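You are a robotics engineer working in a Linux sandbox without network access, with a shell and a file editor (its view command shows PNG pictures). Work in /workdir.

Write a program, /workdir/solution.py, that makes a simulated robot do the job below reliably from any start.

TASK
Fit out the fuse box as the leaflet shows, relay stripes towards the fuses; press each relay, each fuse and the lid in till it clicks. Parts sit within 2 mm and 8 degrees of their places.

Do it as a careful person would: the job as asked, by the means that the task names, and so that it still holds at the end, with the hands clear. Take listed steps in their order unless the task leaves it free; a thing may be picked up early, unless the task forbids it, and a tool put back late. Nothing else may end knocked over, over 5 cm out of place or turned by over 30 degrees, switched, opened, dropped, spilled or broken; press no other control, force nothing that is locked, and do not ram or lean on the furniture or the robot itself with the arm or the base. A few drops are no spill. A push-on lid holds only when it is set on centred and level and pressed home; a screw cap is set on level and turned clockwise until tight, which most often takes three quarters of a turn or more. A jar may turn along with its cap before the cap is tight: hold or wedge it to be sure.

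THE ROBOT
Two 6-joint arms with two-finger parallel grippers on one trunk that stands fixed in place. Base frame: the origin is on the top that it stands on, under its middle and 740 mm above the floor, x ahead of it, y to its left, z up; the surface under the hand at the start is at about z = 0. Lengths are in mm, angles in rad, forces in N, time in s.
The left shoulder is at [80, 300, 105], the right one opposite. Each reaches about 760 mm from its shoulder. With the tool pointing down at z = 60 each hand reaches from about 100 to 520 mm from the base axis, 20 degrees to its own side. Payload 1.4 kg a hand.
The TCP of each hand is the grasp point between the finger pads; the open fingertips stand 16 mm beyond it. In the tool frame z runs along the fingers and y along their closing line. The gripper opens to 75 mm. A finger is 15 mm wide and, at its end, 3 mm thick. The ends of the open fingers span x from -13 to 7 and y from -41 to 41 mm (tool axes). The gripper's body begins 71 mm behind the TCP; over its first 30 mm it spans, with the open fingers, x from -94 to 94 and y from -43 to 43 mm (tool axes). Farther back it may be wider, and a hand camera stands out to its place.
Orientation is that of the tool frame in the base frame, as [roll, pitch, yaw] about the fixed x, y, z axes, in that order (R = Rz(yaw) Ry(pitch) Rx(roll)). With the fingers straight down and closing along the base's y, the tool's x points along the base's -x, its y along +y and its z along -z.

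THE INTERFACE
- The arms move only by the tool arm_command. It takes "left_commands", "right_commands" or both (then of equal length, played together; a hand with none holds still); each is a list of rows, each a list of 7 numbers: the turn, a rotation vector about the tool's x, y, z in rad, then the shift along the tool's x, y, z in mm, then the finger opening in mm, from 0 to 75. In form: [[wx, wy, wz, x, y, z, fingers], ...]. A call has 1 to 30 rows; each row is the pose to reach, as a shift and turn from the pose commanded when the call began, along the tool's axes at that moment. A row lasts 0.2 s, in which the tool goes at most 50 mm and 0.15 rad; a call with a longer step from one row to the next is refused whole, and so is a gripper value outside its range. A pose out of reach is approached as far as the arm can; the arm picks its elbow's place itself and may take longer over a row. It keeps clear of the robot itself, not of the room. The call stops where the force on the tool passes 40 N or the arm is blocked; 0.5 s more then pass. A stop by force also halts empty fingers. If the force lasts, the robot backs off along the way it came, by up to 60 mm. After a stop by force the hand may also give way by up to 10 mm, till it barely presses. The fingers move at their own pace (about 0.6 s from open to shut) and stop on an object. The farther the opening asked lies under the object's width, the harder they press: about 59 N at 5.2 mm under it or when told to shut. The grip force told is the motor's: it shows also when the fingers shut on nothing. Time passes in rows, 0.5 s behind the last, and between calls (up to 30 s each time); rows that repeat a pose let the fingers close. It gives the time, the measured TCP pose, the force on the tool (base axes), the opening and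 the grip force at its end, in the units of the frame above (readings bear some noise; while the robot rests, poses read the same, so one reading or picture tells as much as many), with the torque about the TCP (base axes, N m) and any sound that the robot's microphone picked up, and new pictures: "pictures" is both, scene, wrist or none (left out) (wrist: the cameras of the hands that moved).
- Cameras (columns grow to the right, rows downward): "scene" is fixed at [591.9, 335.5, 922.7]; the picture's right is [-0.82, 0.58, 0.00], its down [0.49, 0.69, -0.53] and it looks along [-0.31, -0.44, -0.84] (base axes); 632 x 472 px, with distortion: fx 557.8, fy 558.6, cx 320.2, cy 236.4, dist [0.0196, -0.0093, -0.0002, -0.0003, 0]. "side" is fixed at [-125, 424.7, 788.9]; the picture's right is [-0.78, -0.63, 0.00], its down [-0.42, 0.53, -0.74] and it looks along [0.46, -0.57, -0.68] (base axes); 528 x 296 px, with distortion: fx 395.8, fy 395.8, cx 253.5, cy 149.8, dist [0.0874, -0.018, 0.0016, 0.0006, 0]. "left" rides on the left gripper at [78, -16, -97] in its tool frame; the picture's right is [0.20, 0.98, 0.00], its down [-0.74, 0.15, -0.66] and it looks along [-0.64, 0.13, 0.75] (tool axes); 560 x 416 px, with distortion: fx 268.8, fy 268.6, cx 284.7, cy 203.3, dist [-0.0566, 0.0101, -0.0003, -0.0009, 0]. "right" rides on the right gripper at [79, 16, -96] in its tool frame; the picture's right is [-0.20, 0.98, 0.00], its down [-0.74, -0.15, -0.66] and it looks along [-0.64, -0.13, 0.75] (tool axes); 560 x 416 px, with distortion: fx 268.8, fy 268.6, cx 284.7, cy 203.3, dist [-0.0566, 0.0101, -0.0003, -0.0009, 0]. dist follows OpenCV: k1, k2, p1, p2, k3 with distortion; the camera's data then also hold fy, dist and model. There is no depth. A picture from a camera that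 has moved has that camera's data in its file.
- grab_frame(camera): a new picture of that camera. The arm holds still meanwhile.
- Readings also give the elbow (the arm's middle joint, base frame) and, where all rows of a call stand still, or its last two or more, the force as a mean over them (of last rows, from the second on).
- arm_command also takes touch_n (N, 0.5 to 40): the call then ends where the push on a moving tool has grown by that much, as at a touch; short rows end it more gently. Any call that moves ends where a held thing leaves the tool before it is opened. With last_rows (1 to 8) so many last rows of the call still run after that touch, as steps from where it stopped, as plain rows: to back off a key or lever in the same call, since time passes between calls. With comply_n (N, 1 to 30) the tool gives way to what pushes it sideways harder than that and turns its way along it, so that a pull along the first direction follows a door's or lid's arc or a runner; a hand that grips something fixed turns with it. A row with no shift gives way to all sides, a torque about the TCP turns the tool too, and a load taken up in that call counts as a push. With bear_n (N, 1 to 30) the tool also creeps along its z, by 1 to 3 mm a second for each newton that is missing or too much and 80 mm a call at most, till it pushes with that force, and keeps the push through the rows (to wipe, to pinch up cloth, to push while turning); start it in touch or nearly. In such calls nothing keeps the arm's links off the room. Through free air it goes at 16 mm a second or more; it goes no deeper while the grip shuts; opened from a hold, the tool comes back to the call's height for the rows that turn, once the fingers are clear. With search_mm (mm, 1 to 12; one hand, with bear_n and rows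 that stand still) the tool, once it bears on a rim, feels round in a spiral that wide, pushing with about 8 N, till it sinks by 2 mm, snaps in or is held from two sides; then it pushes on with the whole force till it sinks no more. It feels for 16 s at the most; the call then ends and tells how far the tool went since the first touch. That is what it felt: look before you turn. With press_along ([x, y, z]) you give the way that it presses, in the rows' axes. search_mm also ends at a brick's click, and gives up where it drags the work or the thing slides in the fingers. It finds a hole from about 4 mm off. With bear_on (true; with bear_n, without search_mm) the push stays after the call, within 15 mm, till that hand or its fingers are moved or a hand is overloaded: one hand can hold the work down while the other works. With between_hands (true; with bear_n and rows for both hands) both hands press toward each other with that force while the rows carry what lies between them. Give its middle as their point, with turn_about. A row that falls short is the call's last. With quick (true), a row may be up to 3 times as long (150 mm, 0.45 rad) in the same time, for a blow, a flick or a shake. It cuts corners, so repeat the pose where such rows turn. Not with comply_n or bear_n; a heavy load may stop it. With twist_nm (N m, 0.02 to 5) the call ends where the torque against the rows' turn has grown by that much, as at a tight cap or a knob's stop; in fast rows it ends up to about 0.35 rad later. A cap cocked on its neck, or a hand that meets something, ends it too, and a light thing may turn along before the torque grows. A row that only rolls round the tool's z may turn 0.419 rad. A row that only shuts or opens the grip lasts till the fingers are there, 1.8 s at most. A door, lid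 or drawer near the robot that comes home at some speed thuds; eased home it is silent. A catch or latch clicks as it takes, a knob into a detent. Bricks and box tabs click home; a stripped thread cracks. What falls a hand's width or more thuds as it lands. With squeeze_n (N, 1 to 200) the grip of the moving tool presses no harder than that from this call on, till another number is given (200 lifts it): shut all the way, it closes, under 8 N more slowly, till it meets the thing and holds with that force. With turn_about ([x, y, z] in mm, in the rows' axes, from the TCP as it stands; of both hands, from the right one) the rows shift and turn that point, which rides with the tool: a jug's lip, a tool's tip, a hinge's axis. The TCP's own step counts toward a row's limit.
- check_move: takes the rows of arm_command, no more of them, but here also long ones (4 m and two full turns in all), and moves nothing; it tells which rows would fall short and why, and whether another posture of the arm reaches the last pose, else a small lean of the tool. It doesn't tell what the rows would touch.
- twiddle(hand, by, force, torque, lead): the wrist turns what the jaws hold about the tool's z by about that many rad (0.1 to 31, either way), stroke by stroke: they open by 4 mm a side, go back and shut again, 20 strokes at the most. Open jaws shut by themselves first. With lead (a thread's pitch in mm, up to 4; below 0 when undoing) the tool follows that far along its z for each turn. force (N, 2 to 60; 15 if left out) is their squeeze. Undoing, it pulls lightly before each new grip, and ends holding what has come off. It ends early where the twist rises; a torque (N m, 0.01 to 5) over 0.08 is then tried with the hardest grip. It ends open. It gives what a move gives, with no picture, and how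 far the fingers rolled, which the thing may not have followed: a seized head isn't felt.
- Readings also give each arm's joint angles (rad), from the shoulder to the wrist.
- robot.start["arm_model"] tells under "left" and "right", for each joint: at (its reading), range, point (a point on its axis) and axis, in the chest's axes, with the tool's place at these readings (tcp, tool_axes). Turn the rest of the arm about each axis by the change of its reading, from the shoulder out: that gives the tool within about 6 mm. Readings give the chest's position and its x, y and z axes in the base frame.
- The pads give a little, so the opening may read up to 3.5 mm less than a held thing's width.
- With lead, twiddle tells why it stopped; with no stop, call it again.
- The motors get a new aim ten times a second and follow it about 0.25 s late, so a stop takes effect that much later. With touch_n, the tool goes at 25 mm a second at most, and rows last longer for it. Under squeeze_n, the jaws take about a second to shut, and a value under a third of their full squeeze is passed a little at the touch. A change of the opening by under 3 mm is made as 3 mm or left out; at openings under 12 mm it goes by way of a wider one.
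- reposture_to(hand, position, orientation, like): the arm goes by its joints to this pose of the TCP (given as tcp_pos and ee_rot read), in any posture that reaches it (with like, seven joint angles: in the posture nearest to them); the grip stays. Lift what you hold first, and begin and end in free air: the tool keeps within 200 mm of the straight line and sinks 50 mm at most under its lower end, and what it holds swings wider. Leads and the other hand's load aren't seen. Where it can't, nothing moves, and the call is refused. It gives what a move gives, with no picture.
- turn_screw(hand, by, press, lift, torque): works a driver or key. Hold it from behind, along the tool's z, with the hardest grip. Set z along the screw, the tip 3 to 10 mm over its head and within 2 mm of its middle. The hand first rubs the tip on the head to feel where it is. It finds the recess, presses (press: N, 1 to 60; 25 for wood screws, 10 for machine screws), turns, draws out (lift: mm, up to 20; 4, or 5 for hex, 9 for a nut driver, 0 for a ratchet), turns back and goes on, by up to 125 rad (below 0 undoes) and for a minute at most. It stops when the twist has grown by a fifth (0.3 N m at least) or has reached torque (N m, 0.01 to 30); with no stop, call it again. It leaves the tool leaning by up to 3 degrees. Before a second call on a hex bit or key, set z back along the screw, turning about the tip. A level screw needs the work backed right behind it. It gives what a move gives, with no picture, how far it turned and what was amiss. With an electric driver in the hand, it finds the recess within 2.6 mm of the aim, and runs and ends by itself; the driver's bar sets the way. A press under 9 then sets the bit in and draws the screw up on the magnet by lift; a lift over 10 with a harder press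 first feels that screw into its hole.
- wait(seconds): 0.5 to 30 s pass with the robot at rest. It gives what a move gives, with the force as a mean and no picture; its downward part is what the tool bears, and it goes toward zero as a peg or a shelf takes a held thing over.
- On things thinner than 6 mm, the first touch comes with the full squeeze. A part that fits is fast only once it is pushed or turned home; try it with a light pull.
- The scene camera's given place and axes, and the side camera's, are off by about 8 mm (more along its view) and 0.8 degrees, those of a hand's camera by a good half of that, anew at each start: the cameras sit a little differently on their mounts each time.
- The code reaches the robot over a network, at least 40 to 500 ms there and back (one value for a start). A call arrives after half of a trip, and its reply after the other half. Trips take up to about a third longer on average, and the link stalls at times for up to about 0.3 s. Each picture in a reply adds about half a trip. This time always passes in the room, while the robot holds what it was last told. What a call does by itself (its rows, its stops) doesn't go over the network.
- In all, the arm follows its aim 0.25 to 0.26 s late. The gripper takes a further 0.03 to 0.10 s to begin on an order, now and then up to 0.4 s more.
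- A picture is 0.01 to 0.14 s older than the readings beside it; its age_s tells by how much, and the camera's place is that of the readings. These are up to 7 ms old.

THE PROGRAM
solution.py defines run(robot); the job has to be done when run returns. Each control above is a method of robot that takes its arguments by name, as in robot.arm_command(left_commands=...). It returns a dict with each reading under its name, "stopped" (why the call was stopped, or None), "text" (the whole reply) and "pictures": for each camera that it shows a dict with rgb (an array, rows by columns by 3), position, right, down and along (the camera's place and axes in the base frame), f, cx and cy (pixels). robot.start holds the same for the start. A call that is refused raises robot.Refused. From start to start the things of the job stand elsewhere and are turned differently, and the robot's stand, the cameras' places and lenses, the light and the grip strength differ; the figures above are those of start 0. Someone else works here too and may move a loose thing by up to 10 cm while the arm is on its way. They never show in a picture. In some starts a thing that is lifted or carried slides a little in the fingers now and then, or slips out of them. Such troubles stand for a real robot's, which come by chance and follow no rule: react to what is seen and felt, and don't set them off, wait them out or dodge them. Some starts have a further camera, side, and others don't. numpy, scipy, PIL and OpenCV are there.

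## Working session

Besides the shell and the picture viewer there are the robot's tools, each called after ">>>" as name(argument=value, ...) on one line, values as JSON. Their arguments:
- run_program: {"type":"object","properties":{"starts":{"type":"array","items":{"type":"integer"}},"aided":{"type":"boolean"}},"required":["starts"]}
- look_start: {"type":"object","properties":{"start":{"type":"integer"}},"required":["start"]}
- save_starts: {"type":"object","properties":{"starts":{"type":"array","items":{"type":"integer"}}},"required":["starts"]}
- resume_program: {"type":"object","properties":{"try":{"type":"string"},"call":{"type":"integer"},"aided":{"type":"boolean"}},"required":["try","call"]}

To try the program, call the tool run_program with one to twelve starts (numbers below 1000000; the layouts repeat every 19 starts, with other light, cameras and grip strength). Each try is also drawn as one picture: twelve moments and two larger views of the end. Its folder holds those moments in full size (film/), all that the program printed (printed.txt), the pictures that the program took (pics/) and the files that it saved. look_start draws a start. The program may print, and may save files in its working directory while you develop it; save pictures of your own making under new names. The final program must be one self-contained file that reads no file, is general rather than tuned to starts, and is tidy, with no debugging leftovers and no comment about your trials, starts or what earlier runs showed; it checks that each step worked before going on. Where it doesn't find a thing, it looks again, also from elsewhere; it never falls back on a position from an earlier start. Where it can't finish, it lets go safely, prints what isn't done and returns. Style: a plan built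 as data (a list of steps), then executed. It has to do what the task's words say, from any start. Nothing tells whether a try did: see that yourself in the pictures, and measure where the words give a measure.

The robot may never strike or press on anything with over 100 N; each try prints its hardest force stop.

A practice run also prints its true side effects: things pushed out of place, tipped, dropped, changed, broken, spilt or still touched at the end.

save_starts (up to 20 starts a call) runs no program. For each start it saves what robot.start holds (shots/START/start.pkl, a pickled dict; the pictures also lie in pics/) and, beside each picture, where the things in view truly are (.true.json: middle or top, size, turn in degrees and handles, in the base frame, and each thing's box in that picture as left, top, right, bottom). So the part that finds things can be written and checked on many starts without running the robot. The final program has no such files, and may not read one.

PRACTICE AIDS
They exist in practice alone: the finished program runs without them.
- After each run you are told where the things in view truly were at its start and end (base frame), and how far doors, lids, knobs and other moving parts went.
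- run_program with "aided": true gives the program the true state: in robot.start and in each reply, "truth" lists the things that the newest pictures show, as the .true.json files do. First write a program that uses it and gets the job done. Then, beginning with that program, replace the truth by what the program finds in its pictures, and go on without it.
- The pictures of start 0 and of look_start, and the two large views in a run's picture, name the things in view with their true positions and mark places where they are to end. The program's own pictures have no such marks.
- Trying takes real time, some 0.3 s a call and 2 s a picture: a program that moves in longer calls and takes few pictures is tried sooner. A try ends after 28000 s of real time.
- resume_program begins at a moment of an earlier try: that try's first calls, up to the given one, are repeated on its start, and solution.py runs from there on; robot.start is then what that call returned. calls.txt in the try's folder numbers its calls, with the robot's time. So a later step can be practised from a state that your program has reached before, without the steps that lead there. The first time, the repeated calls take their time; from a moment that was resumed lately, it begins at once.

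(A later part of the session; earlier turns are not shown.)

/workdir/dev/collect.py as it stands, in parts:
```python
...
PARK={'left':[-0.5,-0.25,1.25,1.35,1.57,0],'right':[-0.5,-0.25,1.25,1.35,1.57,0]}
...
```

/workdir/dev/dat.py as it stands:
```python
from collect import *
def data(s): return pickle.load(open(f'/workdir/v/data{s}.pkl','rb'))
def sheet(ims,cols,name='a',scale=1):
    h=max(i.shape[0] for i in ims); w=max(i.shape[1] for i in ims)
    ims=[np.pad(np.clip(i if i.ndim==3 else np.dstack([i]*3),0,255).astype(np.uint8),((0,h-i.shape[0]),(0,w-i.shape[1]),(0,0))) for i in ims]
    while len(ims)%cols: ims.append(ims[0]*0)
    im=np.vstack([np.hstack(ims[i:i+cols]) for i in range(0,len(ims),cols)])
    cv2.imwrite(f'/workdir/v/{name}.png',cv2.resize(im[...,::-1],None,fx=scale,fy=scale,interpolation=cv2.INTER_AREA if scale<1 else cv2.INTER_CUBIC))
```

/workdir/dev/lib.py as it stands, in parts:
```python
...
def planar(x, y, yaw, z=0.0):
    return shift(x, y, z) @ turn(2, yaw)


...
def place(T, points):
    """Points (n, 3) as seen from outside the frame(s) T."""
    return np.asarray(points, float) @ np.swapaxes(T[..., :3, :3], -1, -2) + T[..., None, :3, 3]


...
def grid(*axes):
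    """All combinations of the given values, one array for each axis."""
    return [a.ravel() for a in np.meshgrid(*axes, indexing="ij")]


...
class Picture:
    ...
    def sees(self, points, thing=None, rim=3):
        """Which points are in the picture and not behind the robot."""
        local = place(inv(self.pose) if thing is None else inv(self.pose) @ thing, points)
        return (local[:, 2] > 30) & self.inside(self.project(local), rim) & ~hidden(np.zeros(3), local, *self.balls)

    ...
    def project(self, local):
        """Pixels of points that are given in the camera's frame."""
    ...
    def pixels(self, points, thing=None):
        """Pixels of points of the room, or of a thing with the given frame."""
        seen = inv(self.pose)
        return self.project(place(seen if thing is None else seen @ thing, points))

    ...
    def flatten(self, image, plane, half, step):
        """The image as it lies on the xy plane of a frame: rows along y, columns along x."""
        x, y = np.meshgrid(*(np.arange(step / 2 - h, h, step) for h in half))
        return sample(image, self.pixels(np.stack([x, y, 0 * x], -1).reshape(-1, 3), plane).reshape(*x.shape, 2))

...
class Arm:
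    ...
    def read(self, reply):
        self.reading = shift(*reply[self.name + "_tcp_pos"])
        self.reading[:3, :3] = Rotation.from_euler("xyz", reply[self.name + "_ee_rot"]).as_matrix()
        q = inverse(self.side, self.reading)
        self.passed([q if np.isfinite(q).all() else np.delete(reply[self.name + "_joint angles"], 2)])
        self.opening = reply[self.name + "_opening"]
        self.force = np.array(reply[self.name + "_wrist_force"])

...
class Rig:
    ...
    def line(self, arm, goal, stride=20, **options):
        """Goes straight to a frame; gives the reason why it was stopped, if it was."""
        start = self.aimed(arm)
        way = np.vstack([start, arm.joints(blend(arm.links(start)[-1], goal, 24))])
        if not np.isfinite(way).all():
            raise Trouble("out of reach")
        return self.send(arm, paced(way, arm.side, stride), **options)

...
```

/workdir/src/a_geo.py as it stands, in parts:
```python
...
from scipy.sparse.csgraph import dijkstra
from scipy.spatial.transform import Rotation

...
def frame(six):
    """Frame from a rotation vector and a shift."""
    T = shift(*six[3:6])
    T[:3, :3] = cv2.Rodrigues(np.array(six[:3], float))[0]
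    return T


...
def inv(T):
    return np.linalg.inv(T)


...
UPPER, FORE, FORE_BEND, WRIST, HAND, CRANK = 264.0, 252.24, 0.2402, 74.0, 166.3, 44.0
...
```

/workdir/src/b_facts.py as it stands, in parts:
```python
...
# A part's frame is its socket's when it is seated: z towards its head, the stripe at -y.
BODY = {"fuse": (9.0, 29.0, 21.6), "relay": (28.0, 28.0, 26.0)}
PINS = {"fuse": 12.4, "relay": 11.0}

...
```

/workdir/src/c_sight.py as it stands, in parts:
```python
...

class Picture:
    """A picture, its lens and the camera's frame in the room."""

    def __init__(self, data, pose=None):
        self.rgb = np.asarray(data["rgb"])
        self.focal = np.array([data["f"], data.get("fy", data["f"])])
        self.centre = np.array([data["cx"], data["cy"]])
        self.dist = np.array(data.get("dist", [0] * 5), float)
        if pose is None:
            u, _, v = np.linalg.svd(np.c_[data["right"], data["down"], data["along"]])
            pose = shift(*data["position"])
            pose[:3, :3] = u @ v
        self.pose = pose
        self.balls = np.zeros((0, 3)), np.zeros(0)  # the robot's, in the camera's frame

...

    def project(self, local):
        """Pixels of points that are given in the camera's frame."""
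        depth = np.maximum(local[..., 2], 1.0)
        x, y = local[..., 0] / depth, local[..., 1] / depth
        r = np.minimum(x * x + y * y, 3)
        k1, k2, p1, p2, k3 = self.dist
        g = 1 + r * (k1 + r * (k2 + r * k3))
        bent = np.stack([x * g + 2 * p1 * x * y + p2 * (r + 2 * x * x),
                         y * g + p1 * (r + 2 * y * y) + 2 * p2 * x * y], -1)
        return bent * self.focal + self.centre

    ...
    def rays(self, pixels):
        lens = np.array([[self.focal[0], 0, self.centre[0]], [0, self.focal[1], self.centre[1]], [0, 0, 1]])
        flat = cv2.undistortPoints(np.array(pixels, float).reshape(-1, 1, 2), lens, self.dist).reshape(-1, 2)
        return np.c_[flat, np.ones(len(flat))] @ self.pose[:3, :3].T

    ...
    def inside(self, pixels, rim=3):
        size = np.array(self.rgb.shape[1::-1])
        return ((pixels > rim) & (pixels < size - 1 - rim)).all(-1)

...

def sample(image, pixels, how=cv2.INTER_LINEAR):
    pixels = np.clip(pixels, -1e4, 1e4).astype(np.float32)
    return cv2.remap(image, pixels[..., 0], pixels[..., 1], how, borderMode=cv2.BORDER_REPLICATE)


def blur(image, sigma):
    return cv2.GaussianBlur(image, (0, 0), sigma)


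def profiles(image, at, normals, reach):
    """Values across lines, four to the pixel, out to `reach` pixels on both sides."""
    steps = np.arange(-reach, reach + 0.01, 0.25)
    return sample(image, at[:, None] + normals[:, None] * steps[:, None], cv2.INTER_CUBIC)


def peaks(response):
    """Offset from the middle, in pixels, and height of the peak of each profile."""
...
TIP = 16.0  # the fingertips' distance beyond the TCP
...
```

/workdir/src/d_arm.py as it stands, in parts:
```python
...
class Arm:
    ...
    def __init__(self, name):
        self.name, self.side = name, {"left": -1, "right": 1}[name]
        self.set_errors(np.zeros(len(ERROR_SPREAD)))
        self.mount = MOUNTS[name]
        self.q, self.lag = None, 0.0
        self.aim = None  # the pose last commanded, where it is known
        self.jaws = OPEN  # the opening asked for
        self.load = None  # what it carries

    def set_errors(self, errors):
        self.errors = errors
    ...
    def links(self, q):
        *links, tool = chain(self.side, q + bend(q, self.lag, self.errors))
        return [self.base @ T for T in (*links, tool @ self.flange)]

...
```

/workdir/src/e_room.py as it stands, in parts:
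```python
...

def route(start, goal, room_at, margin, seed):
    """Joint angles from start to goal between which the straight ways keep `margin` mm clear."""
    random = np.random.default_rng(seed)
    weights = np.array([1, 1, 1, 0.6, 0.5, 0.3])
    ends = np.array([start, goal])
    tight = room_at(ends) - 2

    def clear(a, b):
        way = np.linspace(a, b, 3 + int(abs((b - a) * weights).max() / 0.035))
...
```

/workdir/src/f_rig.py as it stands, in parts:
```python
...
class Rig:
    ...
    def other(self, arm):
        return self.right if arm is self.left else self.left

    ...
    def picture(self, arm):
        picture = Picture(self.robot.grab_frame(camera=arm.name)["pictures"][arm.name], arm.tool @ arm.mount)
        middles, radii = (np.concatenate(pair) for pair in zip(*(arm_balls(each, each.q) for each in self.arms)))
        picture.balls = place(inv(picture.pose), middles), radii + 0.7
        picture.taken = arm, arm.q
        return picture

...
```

View /workdir/v/a.png

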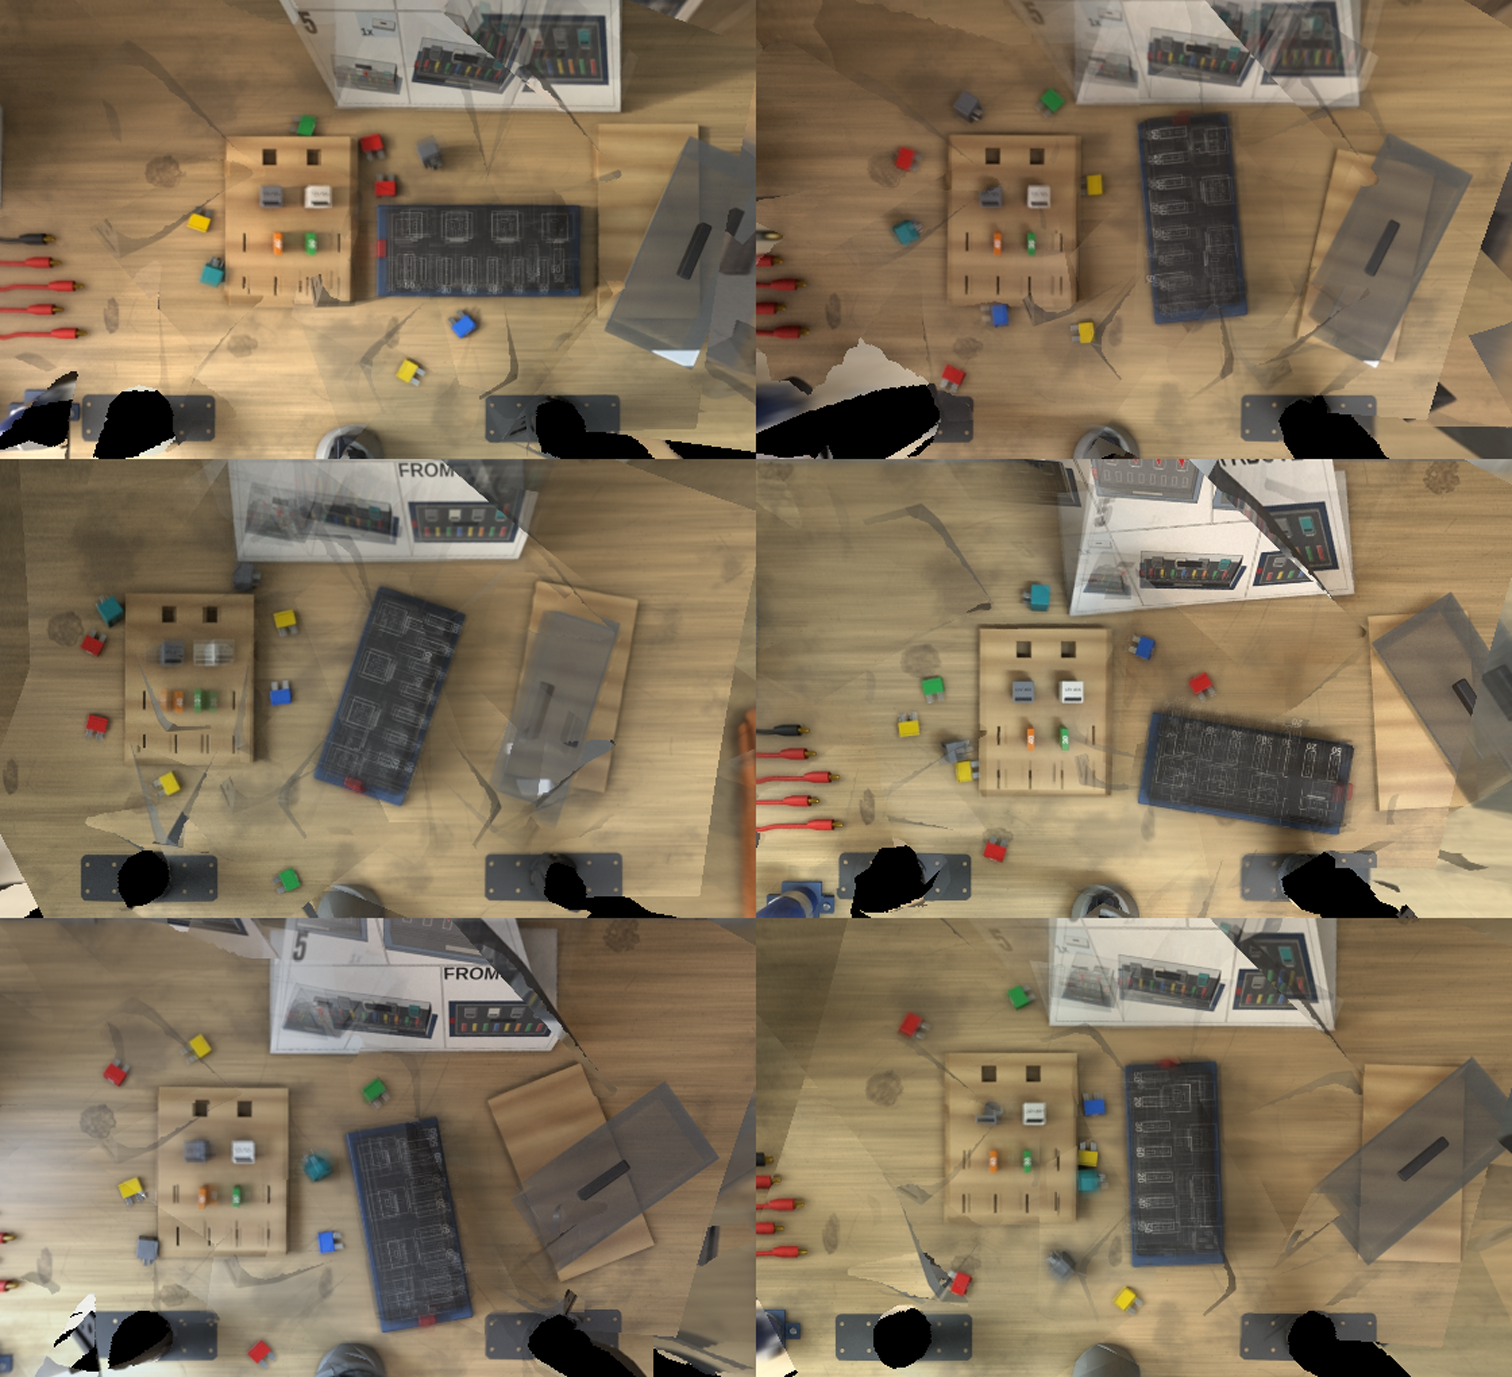

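```bash
cd /workdir; cat > t.py <<'E'
import sys; sys.path.insert(0,'dev')
from dat import *
from scipy.spatial import ConvexHull
FINGER=[[(-6,0,16),(5,0,16),(5,2.8,16),(-6,2.8,16),(5,0,-10.8),(5,7.7,-10.8),(-30.5,0,-10.8),(-30.5,7.7,-10.8)],
 [(5,0,-10.8),(5,7.7,-10.8),(-30.5,0,-10.8),(-30.5,7.7,-10.8),(5,0,-52),(5,26,-52),(-70,0,-52),(-70,26,-52)],
 [(5,0,-52),(5,26,-52),(-70,0,-52),(-70,26,-52),(5,0,-62),(5,12,-62),(-80,0,-62),(-80,12,-62)]]
BODYV=np.stack(grid([-100,5],[-46,46],[-62,-100]),-1)
ims=[]
for s,k in ((5,0),(5,5),(5,13),(5,16)):
    x,P=data(s); p=P[k]; a=p.taken[0]; im=cv2.resize((255*(p.rgb/255)**.6).astype(np.uint8),None,fx=1.4,fy=1.4,interpolation=cv2.INTER_CUBIC)
    for V in [(np.array(f)+[0,37.5,0])*[1,e,1] for f in FINGER for e in (1,-1)]+[BODYV]:
        u=(p.project(place(inv(a.mount),V))+.5)*1.4-.5
        cv2.polylines(im,[cv2.convexHull(u.round().astype(np.int32))],True,(255,0,0),1)
    ims.append(im[150:])
sheet(ims,2)
E
python3 t.py
```

```text
(no output)
```

View /workdir/v/a.png

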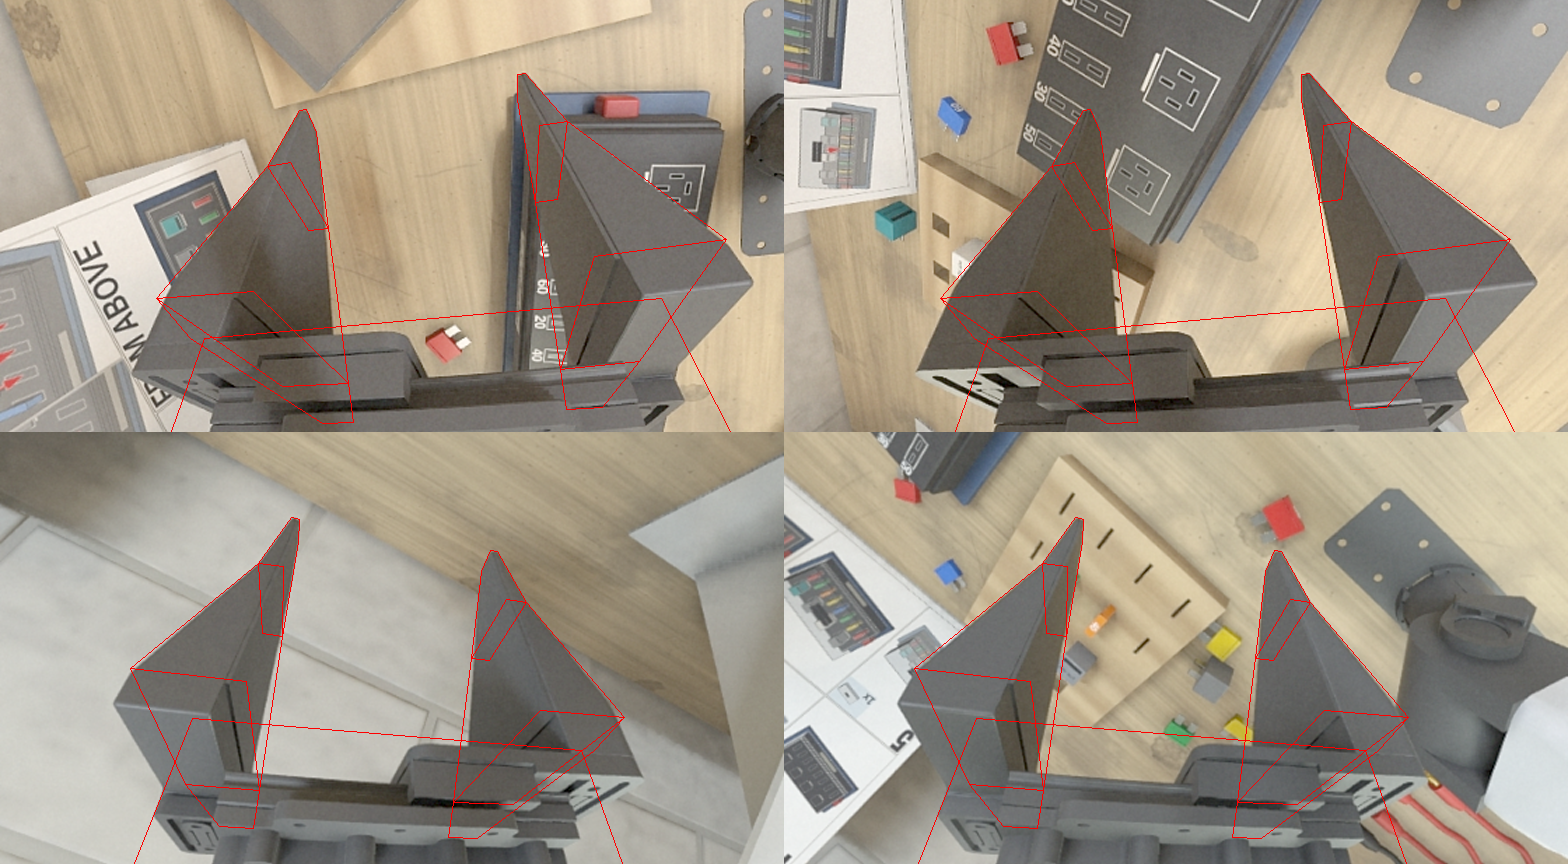

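```bash
cd /workdir; cat > t.py <<'E'
import sys; sys.path.insert(0,'dev')
from dat import *
ims=[]
for s,ks in ((1,(0,2,8,9)),(9,(0,3,7,8)),(5,(0,1,10,11))):
    x,P=data(s); P=[p for p in P if isinstance(p.tag,dict)]
    for k in ks:
        p=P[k]; t=p.tag; z=(8.5 if 'fuse' in t['name'] else 28) if t['tilt']>45 else 46
        im=p.flatten(p.rgb,planar(*t['centre'][:2],rad(t['yaw']),z),(25,25),0.125).copy()
        for g in range(0,400,40): im[g,::4]=255; im[::4,g]=255
        ims.append(im); print(t['name'],t['centre'],t['yaw'],p.pose[:3,3]-t['centre'])
sheet(ims,4)
E
python3 t.py
```

```text
red fuse [120.0, 232.0, 4.0] 155.0 [ -5.5 -20.1 170.2]
yellow fuse [187.0, 36.0, 4.0] 97.0 [ 11.5  31.6 164.7]
grey relay [517.0, 205.0, 14.0] -123.0 [  9.9  15.7 172.4]
teal relay [338.0, 296.0, 14.0] -61.0 [ 21.3  10.5 169.5]
red fuse [142.0, 222.0, 4.0] 68.0 [ -3.7 -23.9 198.2]
yellow fuse [112.0, -34.0, 4.0] -128.0 [-20.1 -37.4 195.8]
grey relay [387.0, 172.0, 28.0] 90.0 [ 22.2   9.  166. ]
white relay [387.0, 108.0, 28.0] 90.0 [ 23.1   7.9 194. ]
red fuse [103.0, 162.0, 4.0] -18.0 [ -8.6 -20.2 169.4]
yellow fuse [287.0, 294.0, 4.0] 7.0 [-21.4 -15.7 197.2]
grey relay [251.0, 224.0, 14.0] 97.0 [ 23.5  -2.6 167.8]
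teal relay [473.0, 104.0, 14.0] 87.0 [-25.2  12.3 199. ]
```

View /workdir/v/a.png

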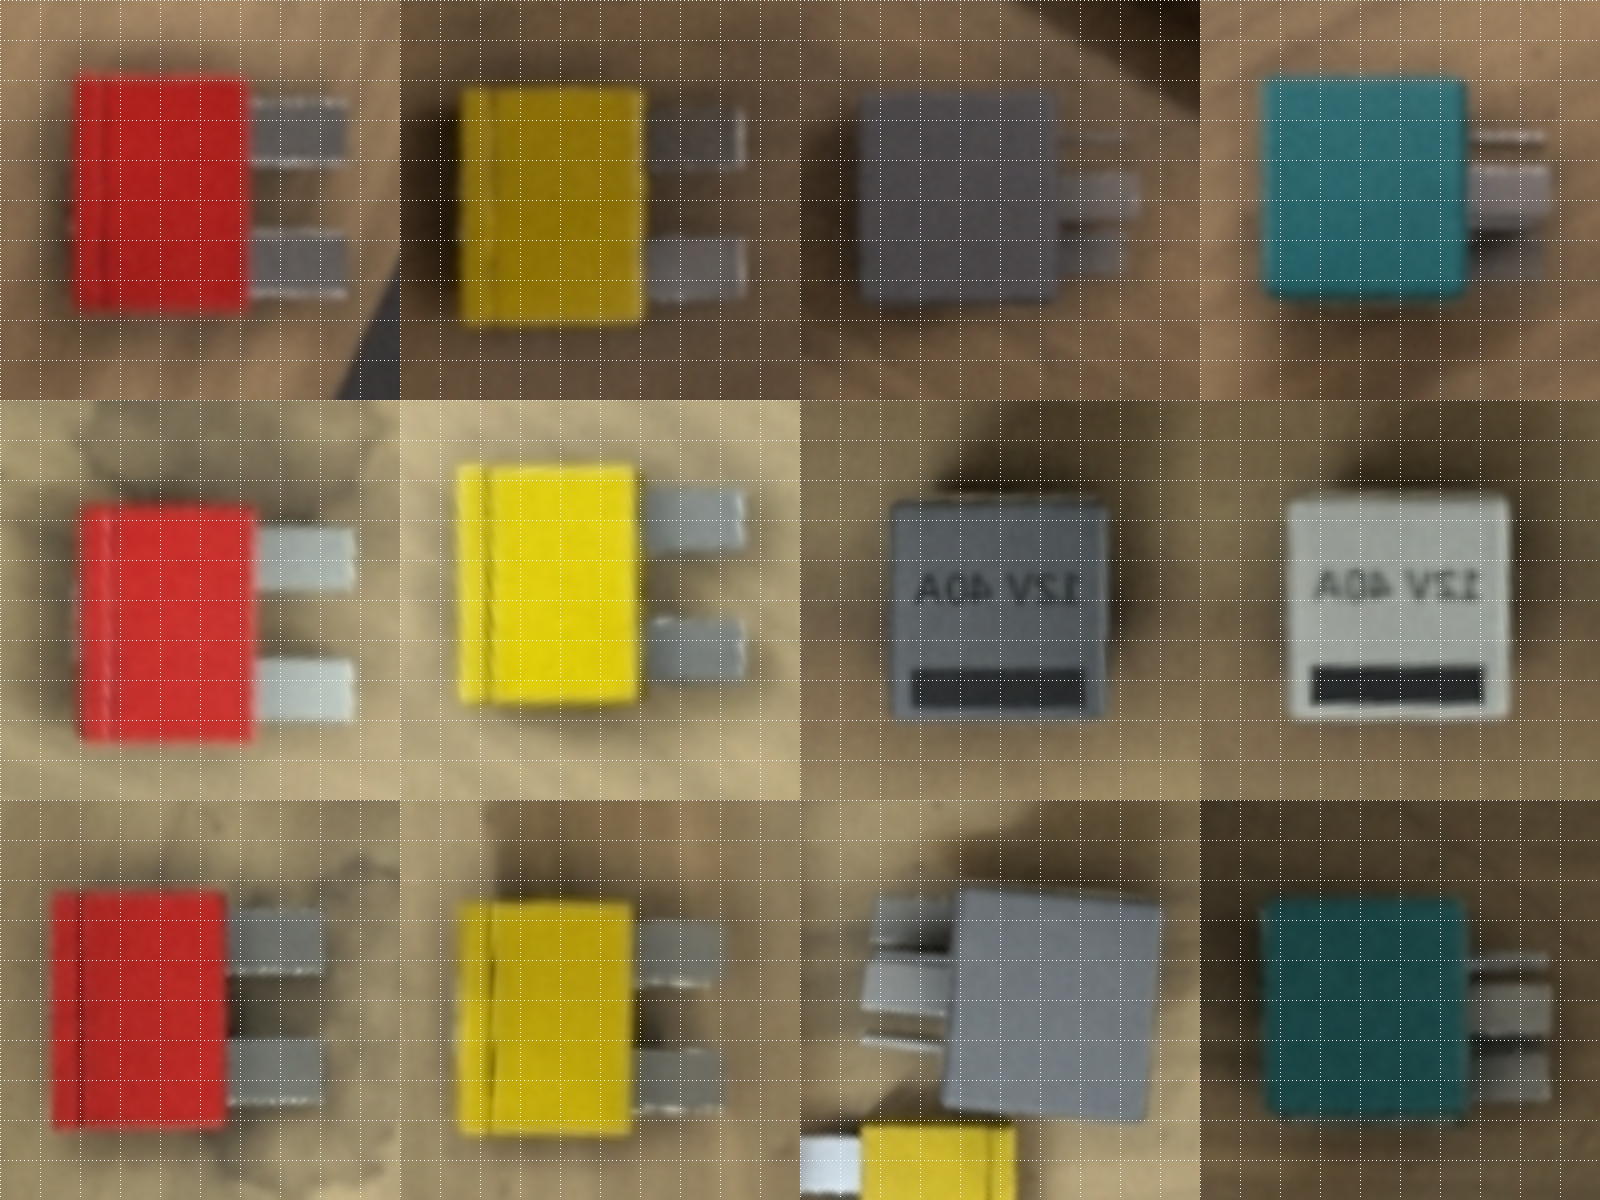

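```bash
cd /workdir; cat > t.py <<'E'
import sys; sys.path.insert(0,'dev')
from dat import *
import matplotlib; matplotlib.use('Agg'); import matplotlib.pyplot as plt
fig,ax=plt.subplots(2,2,figsize=(16,13))
def feat(c): l=np.log(np.array(c,float)+12); return np.stack([l[...,0]-l[...,1],(l[...,0]+l[...,1])/2-l[...,2],l.mean(-1)],-1)
for s in (0,1,2,5,6,9):
    x,P=data(s); parts=[t for t in x.T if t['name'].endswith(('fuse','relay'))]
    for p in P:
        f=feat(p.rgb); w=(p.free>0)&(f[...,1]>.1)&(f[...,1]<.8)&(f[...,0]>.03)&(f[...,0]<.45)&(f[...,2]>3.9); wood=np.median(f[w],0)
        for t in parts:
            c=np.array(t['centre'],float)
            if t['tilt']>45: c[:2]-=6*np.array([np.cos(rad(t['yaw'])),np.sin(rad(t['yaw']))])*('fuse' in t['name']); c[2]*=2
            else: c[2]+=17; c[0]+=10*('fuse' in t['name'])
            d=p.pose[:3,3]-c
            if p.sees(c[None],rim=20)[0] and np.linalg.norm(d)<330 and d[2]>.85*np.linalg.norm(d):
                u=p.pixels(c[None])[0].round().astype(int); g=feat(np.median(p.rgb[u[1]-1:u[1]+2,u[0]-1:u[0]+2],(0,1))); col=t['name'].split()[0]; col={'white':'pink'}.get(col,col)
                ring=f[max(0,u[1]-45):u[1]+45,max(0,u[0]-45):u[0]+45][w[max(0,u[1]-45):u[1]+45,max(0,u[0]-45):u[0]+45]]; loc=np.median(ring,0) if len(ring)>50 else wood
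                ax[0,0].plot(g[0],g[1],'.',c=col); ax[0,0].plot(*loc[:2],'+',c='brown'); r=g-wood; ax[0,1].plot(r[0],r[1],'.',c=col); ax[0,1].plot(*(loc-wood)[:2],'+',c='brown'); r=g-loc; ax[1,0].plot(r[0],r[1],'.',c=col); ax[1,1].plot(r[2],r[1],'.',c=col)
for a in ax.ravel(): a.grid()
plt.tight_layout(); plt.savefig('v/a.png',dpi=90)
E
python3 t.py
```

```text
Traceback (most recent call last):
  File "/workdir/t.py", line 3, in <module>
    import matplotlib; matplotlib.use('Agg'); import matplotlib.pyplot as plt
    ^^^^^^^^^^^^^^^^^
ModuleNotFoundError: No module named 'matplotlib'
```

View /workdir/v/a.png

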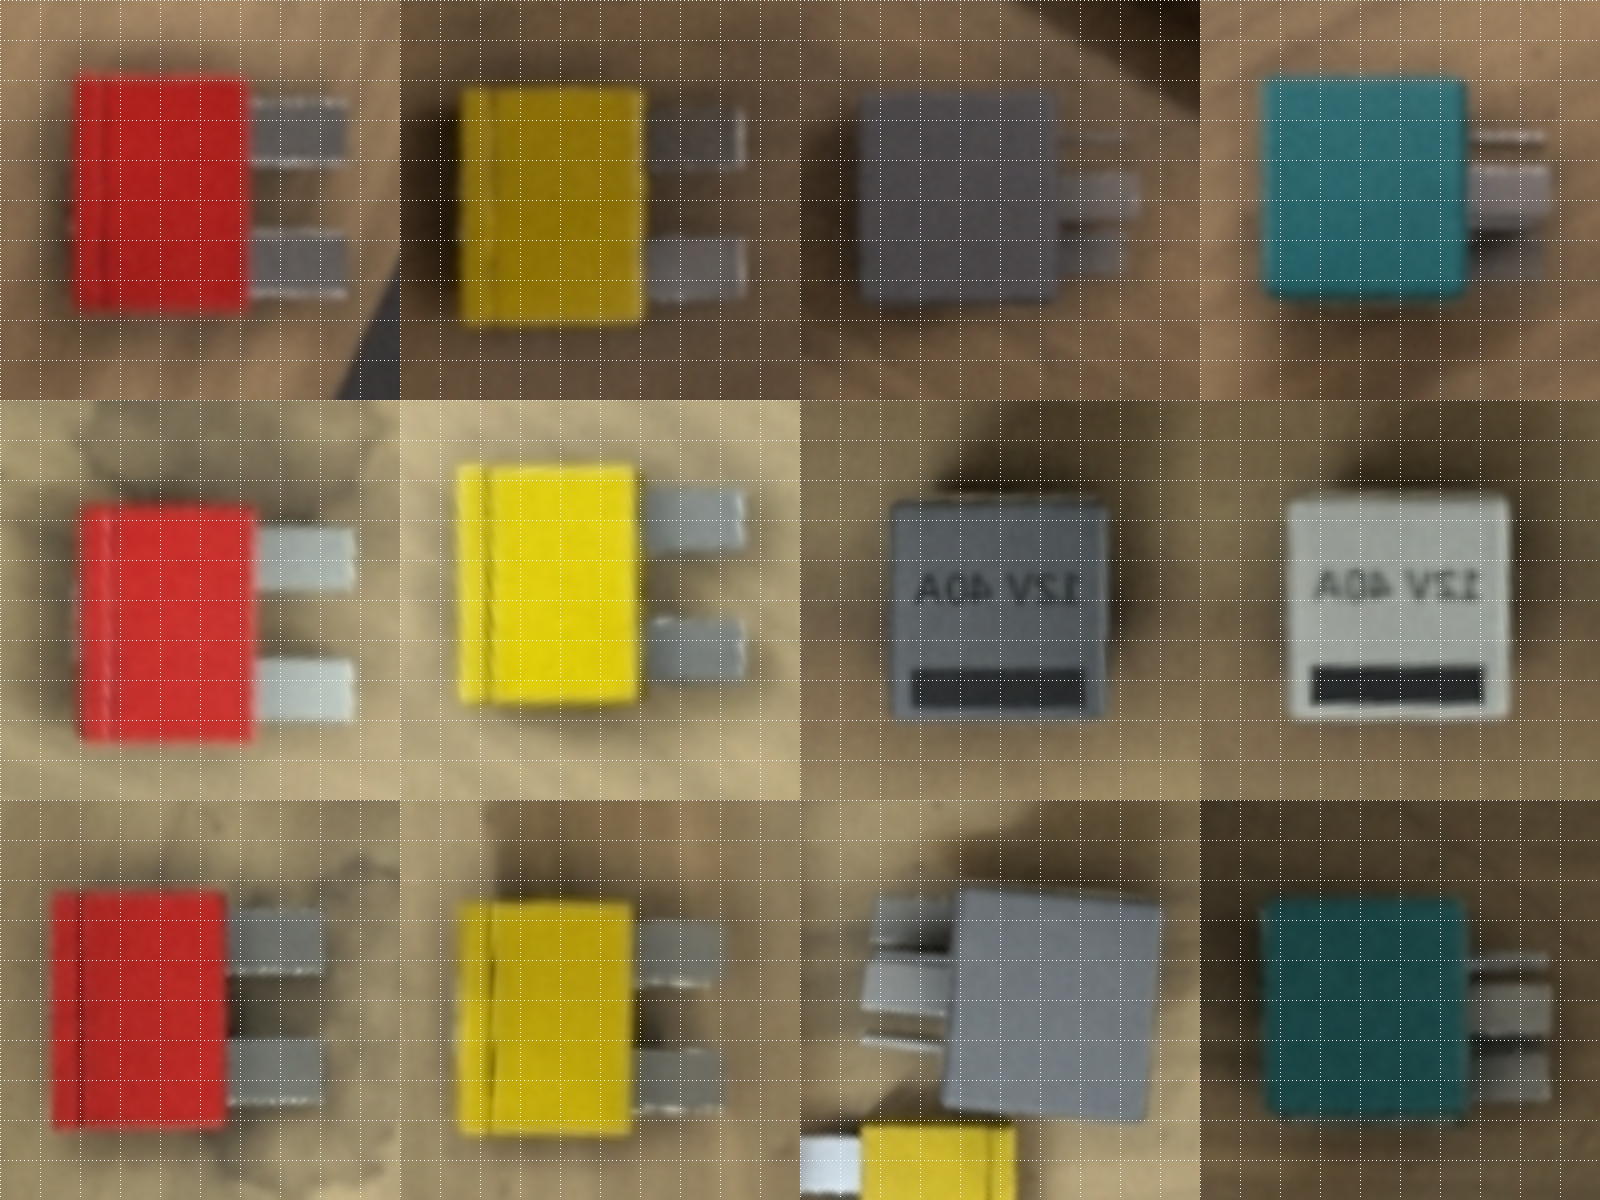

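```bash
cd /workdir; cat >> dev/dat.py <<'E'
RGB=dict(red=(220,0,0),yellow=(200,190,0),green=(0,160,0),blue=(0,60,220),orange=(255,130,0),grey=(60,60,60),white=(255,0,255),teal=(0,170,170),wood=(170,120,70))
class Plot:
    def __init__(s,x0,x1,y0,y1,step=.5,n=500):
        s.r=x0,x1,y0,y1; s.n=n; s.im=np.full((n,n,3),255,np.uint8)
        for v in np.arange(-10,10,step):
            a,b=s.px(v,v); c=(120,)*3 if abs(v)<1e-6 else (225,)*3; cv2.line(s.im,(a,0),(a,n),c); cv2.line(s.im,(0,b),(n,b),c)
            cv2.putText(s.im,'%g'%round(v,2),(a,n-3),0,.35,(0,0,0)); cv2.putText(s.im,'%g'%round(v,2),(0,b),0,.35,(0,0,0))
    def px(s,x,y): return int((x-s.r[0])/(s.r[1]-s.r[0])*s.n),int((s.r[3]-y)/(s.r[3]-s.r[2])*s.n)
    def dot(s,x,y,c): cv2.circle(s.im,s.px(x,y),2,RGB[c],-1)
E
python3 - <<'E'
s=open('/workdir/t.py').read()
s=s.replace("import matplotlib; matplotlib.use('Agg'); import matplotlib.pyplot as plt\nfig,ax=plt.subplots(2,2,figsize=(16,13))","A,B,Cc=Plot(-1.5,2,-1.7,2.3),Plot(-1.7,1.8,-2,2),Plot(-1.5,1.2,-1.2,.6,.2)")
i=s.index("; col={'white'"); j=s.index("\n",i); s=s[:i]+s[j:]
i=s.index("ax[0,0].plot(g[0]"); s=s[:i]+"A.dot(*g[:2],col); A.dot(*loc[:2],'wood'); B.dot(*(g-wood)[:2],col); B.dot(*(loc-wood)[:2],'wood'); r=g-loc; col in ('grey','white') and Cc.dot(r[2],r[1],col)\nsheet([A.im,B.im,Cc.im],3)"
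open('/workdir/t.py','w').write(s)
E
python3 t.py
```

```text
(no output)
```

View /workdir/v/a.png

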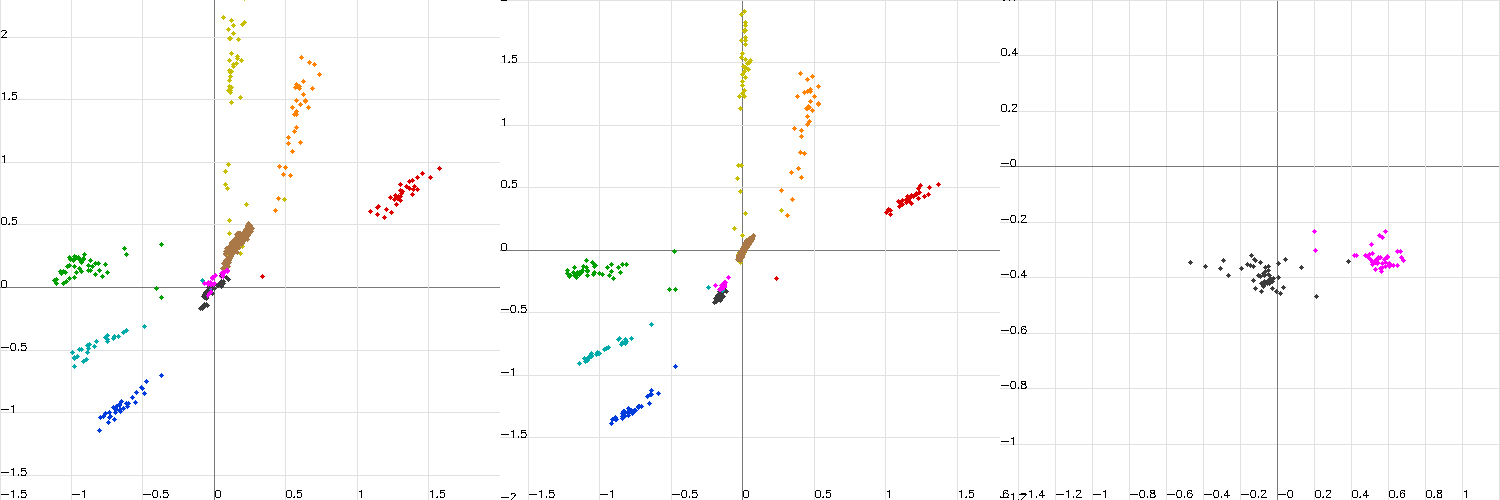

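```bash
cd /workdir; python3 - <<'E'
p='src/c_sight.py'; s=open(p).read()
i=s.index("        self.balls = np.zeros((0, 3))"); j=s.index("    def project(self, local):")
s=s[:i]+'''        self.solids = []  # the robot's, in the camera's frame
        self.cast = np.zeros(2)

    def sees(self, points, thing=None):
        """Which points are in the picture and not behind the robot."""
        local = place(inv(self.pose) if thing is None else inv(self.pose) @ thing, points)
        return (local[:, 2] > 30) & self.inside(self.project(local)) & ~shaded(local, self.solids)

    @functools.cached_property
    def free(self):
        """1 where the picture doesn't show the robot."""
        height, width = self.rgb.shape[:2]
        rows, columns = grid(np.arange(1.5, height, 4), np.arange(1.5, width, 4))
        far = 2000 * self.rays(np.c_[columns, rows]) @ self.pose[:3, :3]
        mask = (~shaded(far, self.solids)).reshape(len(np.unique(rows)), -1).astype(np.float32)
        mask = cv2.resize(cv2.erode(mask, np.ones((3, 3))), (width, height), interpolation=cv2.INTER_NEAREST)
        mask[[0, -1]] = mask[:, [0, -1]] = 0
        return mask

    @functools.cached_property
    def raw_tones(self):
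        """Redness, warmth and lightness of each pixel, all logarithmic."""
        mix = np.float32([[1, 0.5, 1 / 3], [-1, 0.5, 1 / 3], [0, -1, 1 / 3]])
        return np.log(blur(self.rgb.astype(np.float32), 0.7) + 12) @ mix

    @functools.cached_property
    def wood(self):
        """The tones of the table in this picture."""
        tones = self.raw_tones[::3, ::3][self.free[::3, ::3] > 0]
        wooden = (abs(tones - [0.22, 0.45, 5]) < [0.22, 0.35, 1.1]).all(1)
        return np.median(tones[wooden], 0) if wooden.sum() > 200 else np.array([*WOOD + self.cast, 4.8])

    @functools.cached_property
    def tones(self):
        """The tones without the camera's cast, lightness counted from the table's."""
        return self.raw_tones - np.float32([*self.cast, self.wood[2]])

'''+s[j:]
s=s.replace('''class Picture:
''','''WOOD = np.array([0.14, 0.32])  # redness and warmth of the table


class Picture:
''')
s=s.replace('''def sample(image, pixels''','''def solid(points):
    """The planes that enclose the points, as rows of an outward normal and an offset."""
    return np.unique(ConvexHull(points).equations.round(5), axis=0)


def shaded(points, solids):
    """Which points a solid hides from the origin."""
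    out = np.zeros(len(points), bool)
    for planes in solids:
        slopes = points @ planes[:, :3].T + 1e-9
        cuts = -planes[:, 3] / slopes
        out |= np.where(slopes < 0, cuts, 0).max(1, initial=0) < np.where(slopes > 0, cuts, 1).min(1, initial=1)
    return out


def sample(image, pixels''')
open(p,'w').write(s)
p='src/a_geo.py'; s=open(p).read()
s=s.replace("from scipy.spatial.transform","from scipy.spatial import ConvexHull\nfrom scipy.spatial.transform")
open(p,'w').write(s)
p='src/e_room.py'; s=open(p).read()
s=s.replace('''def route(start''','''def arm_corners(arm, own):
    """Sets of corners of the solids that make up an arm; from its `own` camera the wrist is out of sight."""
    shoulder, elbow, pitch, _, tool = arm.links(arm.q)
    ribs = [np.stack(grid([back, 5], [0, thick], [z]), -1)
            for back, thick, z in ((-6, 2.8, TIP), (-30.5, 7.7, -10.8), (-75, 31, -62), (-75, 31, -70))]
    sets = [(tool, (np.vstack(piece) + [0, arm.opening / 2, 0]) * [1, side, 1])
            for piece in (ribs[:2], ribs[1:]) for side in (-1, 1)]
    boxes = [(tool, [-100, 5], [-48, 48], [-100, -64]), (shoulder, [-75, 40], [-55, 55], [-105, 50]),
             (shoulder, [-45, 45], [-50, 50], [0, UPPER + 45]), (elbow, [-90, 40], [-45, 45], [0, FORE - 40])]
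    if not own:
        boxes += [(pitch, [-45, 45], [-45, 45], [-WRIST - 45, 45]), (tool, [-85, 112], [-40, 40], [-190, -80])]
    return [place(T, points) for T, points in sets + [(T, np.stack(grid(*spans), -1)) for T, *spans in boxes]]


def route(start''')
open(p,'w').write(s)
p='src/f_rig.py'; s=open(p).read()
i=s.index("        middles, radii = (np.concatenate(pair)"); j=s.index("        return picture")
s=s[:i]+'''        corners = arm_corners(arm, True) + arm_corners(self.other(arm), False)
        picture.solids = [solid(place(inv(picture.pose), points)) for points in corners]
        picture.arm, picture.q = arm, arm.q
        arm.casts.append(picture.wood[:2] - WOOD)
        picture.cast = np.median(arm.casts, 0)
'''+s[j:]
open(p,'w').write(s)
p='src/d_arm.py'; s=open(p).read()
s=s.replace("        self.load = None  # what it carries\n","        self.load = None  # what it carries\n        self.casts = []  # the colour cast of its camera's pictures\n")
open(p,'w').write(s)
E
cat > src/c_thing.py <<'E'


# ------------------------------------------------------- the parts in a picture

HUES = {"red": (29, 0.6), "orange": (67, 0.7), "yellow": (85, 0.7), "green": (169, 0.35), "teal": (210, 0.35), "blue": (236, 0.5)}
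SHADES = {"black": (-9, -0.45), "grey": (-1.0, 0.35), "white": (0.1, 9), "metal": (-9, 9)}


def ramp(x, start, end):
    return np.clip((x - start) / (end - start), 0, 1)


def likeness(tones, colour):
    """How much tones look like a colour, from 0 to 1."""
    red, warm, light = np.moveaxis(tones, -1, 0)
    depth = np.hypot(red, warm)
    if colour in SHADES:
        low, high = SHADES[colour]
        plain = ramp(0.4 * red + 0.92 * warm, 0.24, 0.1) * ramp(depth, 0.45, 0.3)
        return plain * ramp(light, low - 0.15, low + 0.15) * ramp(light, high + 0.15, high - 0.15)
    hue, least = HUES[colour]
    off = abs((np.degrees(np.arctan2(warm, red)) - hue + 180) % 360 - 180)
    width = 9 if colour in ("orange", "yellow") else 14
    return ramp(off, 1.3 * width, 0.7 * width) * ramp(depth, 0.75 * least, 1.25 * least)


class Cuboid:
    """Points on the twelve edges of a body that stands on its frame's xy plane."""

    def __init__(self, size, rounding):
        self.half, self.rounding = np.array(size) / 2, rounding
        self.middle = np.array([0, 0, self.half[2]])
        signs, ways, places = [], [], []
        for axis, a, b in itertools.product(range(3), (-1, 1), (-1, 1)):
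            for t in np.linspace(-1, 1, 2 + min(int(size[axis] / 4), 10)) * (self.half[axis] - 2):
                signs.append(np.roll([0, a, b], axis))
                ways.append(np.eye(3)[axis])
                places.append(ways[-1] * t)
        self.signs, self.ways = np.array(signs), np.array(ways)
        self.points = self.middle + self.signs * (self.half - rounding) + places

    def outline(self, picture, frames):
        """For each frame: the edges' pixels, their outward normals, and their share in the outline."""
        seen = inv(picture.pose) @ frames
        eyes = inv(seen)[..., None, :3, 3] - self.middle
        facing = (self.signs * eyes > self.half - self.rounding).sum(-1)
        local = place(seen, self.points)
        at = picture.project(local)
        along = picture.project(place(seen, self.points + self.ways)) - at
        lengths = np.linalg.norm(along, axis=-1) + 1e-9
        normals = along[..., ::-1] * [1, -1] / lengths[..., None]
        normals *= np.sign(((at - picture.project(place(seen, [self.middle]))) * normals).sum(-1))[..., None]
        scale = picture.focal[0] / np.maximum(local[..., 2], 30)
        return at + normals * (self.rounding * scale)[..., None], normals, (facing == 1) * np.minimum(lengths / scale, 1)


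SHAPES = {"fuse": Cuboid(BODY["fuse"], 0.3), "relay": Cuboid(BODY["relay"], 1.0), "lid": Cuboid(BODY["lid"], 0.5)}


def outline_scores(picture, kind, colour, frames, shown=None):
    """How well a body's outline fits the picture at each of the frames, from 0 to 1."""
    at, normals, shares = SHAPES[kind].outline(picture, frames)
    shares = shares * (sample(picture.free, at) if shown is None else shown)
    inner, outer = (sample(picture.tones, at + step * normals) for step in (-2, 2))
    contrast = ramp(np.linalg.norm((inner - outer) * np.float32([1, 1, 0.6]), axis=-1), 0.03, 0.3)
    fits = likeness(inner, colour) * contrast * (1 - (0.3 if colour in SHADES else 0.8) * likeness(outer, colour))
    return (fits * shares).sum(-1) / np.maximum(shares.sum(-1), 12)


def fit_outline(picture, kind, colour, T, spread, reaches=(2.5, 1.5)):
    """Moves the frame T, within about `spread`, onto the body's outline; also gives the share that fits."""
    shape, x = SHAPES[kind], np.zeros(6)
    image = blur(picture.rgb.astype(np.float32), 0.5)
    for reach in reaches:
        at, normals, shares = shape.outline(picture, T @ frame(x))
        used = (shares > 0.15) & picture.sees(shape.points + 0.5 * shape.signs * [1, 0, 1], T @ frame(x))
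        if used.sum() < 8:
            return T, 0.0
        at, normals, shares = at[used], normals[used], shares[used]
        cut = profiles(image, at, normals, reach + 1.25)
        offsets, heights = peaks(np.linalg.norm(cut[:, 6:] - cut[:, :-6], axis=-1))
        goal = at + normals * offsets[:, None]
        own = likeness(sample(picture.tones, (goal - 2.5 * normals)[None])[0], colour)
        weights = ramp(heights, 4, 14) * ramp(own, 0.05, 0.4) * (abs(offsets) < reach + 0.25)

        def misses(x):
            seen = shape.outline(picture, T @ frame(x))[0][used]
            return np.r_[((seen - goal) * normals).sum(1) * weights * np.sqrt(shares), 0.6 * x / spread]

        fit = least_squares(misses, x, loss=edge_loss(len(goal)), f_scale=reach / 3, x_scale=spread, max_nfev=10)
        x = fit.x
    return T @ frame(x), np.average(weights * (abs(fit.fun[:-6]) < 0.8), weights=shares)


def edge_loss(count):
    """A loss that forgives strays among the first `count` misses only."""
    def loss(z):
        rho = np.array([z, np.ones_like(z), np.zeros_like(z)])
        grown = 1 + z[:count]
        rho[:, :count] = np.log(grown), 1 / grown, -1 / grown ** 2
        return rho
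    return loss
E
python3 - <<'E'
p='/workdir/src/b_facts.py'; s=open(p).read()
s=s.replace('BODY = {"fuse": (9.0, 29.0, 21.6), "relay": (28.0, 28.0, 26.0)}','BODY = {"fuse": (8.6, 29.0, 22.0), "relay": (28.0, 28.0, 26.0), "lid": (14.0, 80.0, 14.0)}').replace('"fuse": 12.4','"fuse": 12.0')
open(p,'w').write(s)
E
dev/build.sh
cat >> dev/dat.py <<'E'
def upgrade(s):
    x,P=data(s)
    for a in x.arms: a.casts=[]; a.opening=75
    for p in P:
        a,q=p.taken; a.q=q; o=x.other(a); o.q=np.array(PARK[o.name]); p.__dict__.pop('free',None); p.cast=np.zeros(2); p.arm,p.q=a,q
        p.solids=[solid(place(inv(p.pose),c)) for c in arm_corners(a,True)+arm_corners(o,False)]
        a.casts.append(p.wood[:2]-WOOD); p.cast=np.median(a.casts,0)
    return x,P
def draw(p,kind,T,size=90,z=1.5,col=(255,255,255)):
    c=p.pixels([[0,0,8]],T)[0]; im=cv2.resize(cv2.getRectSubPix(p.rgb,(size,size),tuple(map(float,c))),None,fx=z,fy=z,interpolation=cv2.INTER_CUBIC)
    f=lambda u:tuple(((u-c+size/2)*z-.5).round().astype(int)); at,n,sh=SHAPES[kind].outline(p,T)
    for u in at[(sh>0)]: cv2.circle(im,f(u),0,col,-1)
    cv2.circle(im,f(p.pixels([[0,0,-8]],T)[0]),2,(255,0,255),-1); return im
E
cat > t.py <<'E'
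import sys; sys.path.insert(0,'dev')
from dat import *
x,P=upgrade(1); ims=[]
for a in x.arms: print(np.array(a.casts).T*100)
for p in P[::4][:9]:
    ims.append(p.rgb*(.35+.65*p.free[...,None])+np.dstack([likeness(p.tones,c)*120 for c in ('grey','white','black')])*p.free[...,None])
sheet(ims,3,scale=.9)
E
python3 t.py
```

```text
[[ 7.   6.5  6.8  6.4  4.5  7.4  4.7  5.8  6.6  4.6  3.5  7.1  6.   8.   5.3  7.1  7.1  8.   7.7  8.1  7.1  6.4]
 [ 6.3  5.8  5.8  5.5  4.4  7.1  3.5  4.5  7.2  3.4 -0.1  8.5  5.4  7.7  4.5  8.   8.   8.1  8.4  8.8  6.1  5. ]]
[[ 1.6  3.3  2.3 -0.   3.3  0.9  0.2 -1.2  2.8  4.4  0.3  0.2]
 [ 3.3  5.5  3.3  1.5  5.5  2.2 -0.  -5.8  5.8  8.3  1.6  0.8]]
```

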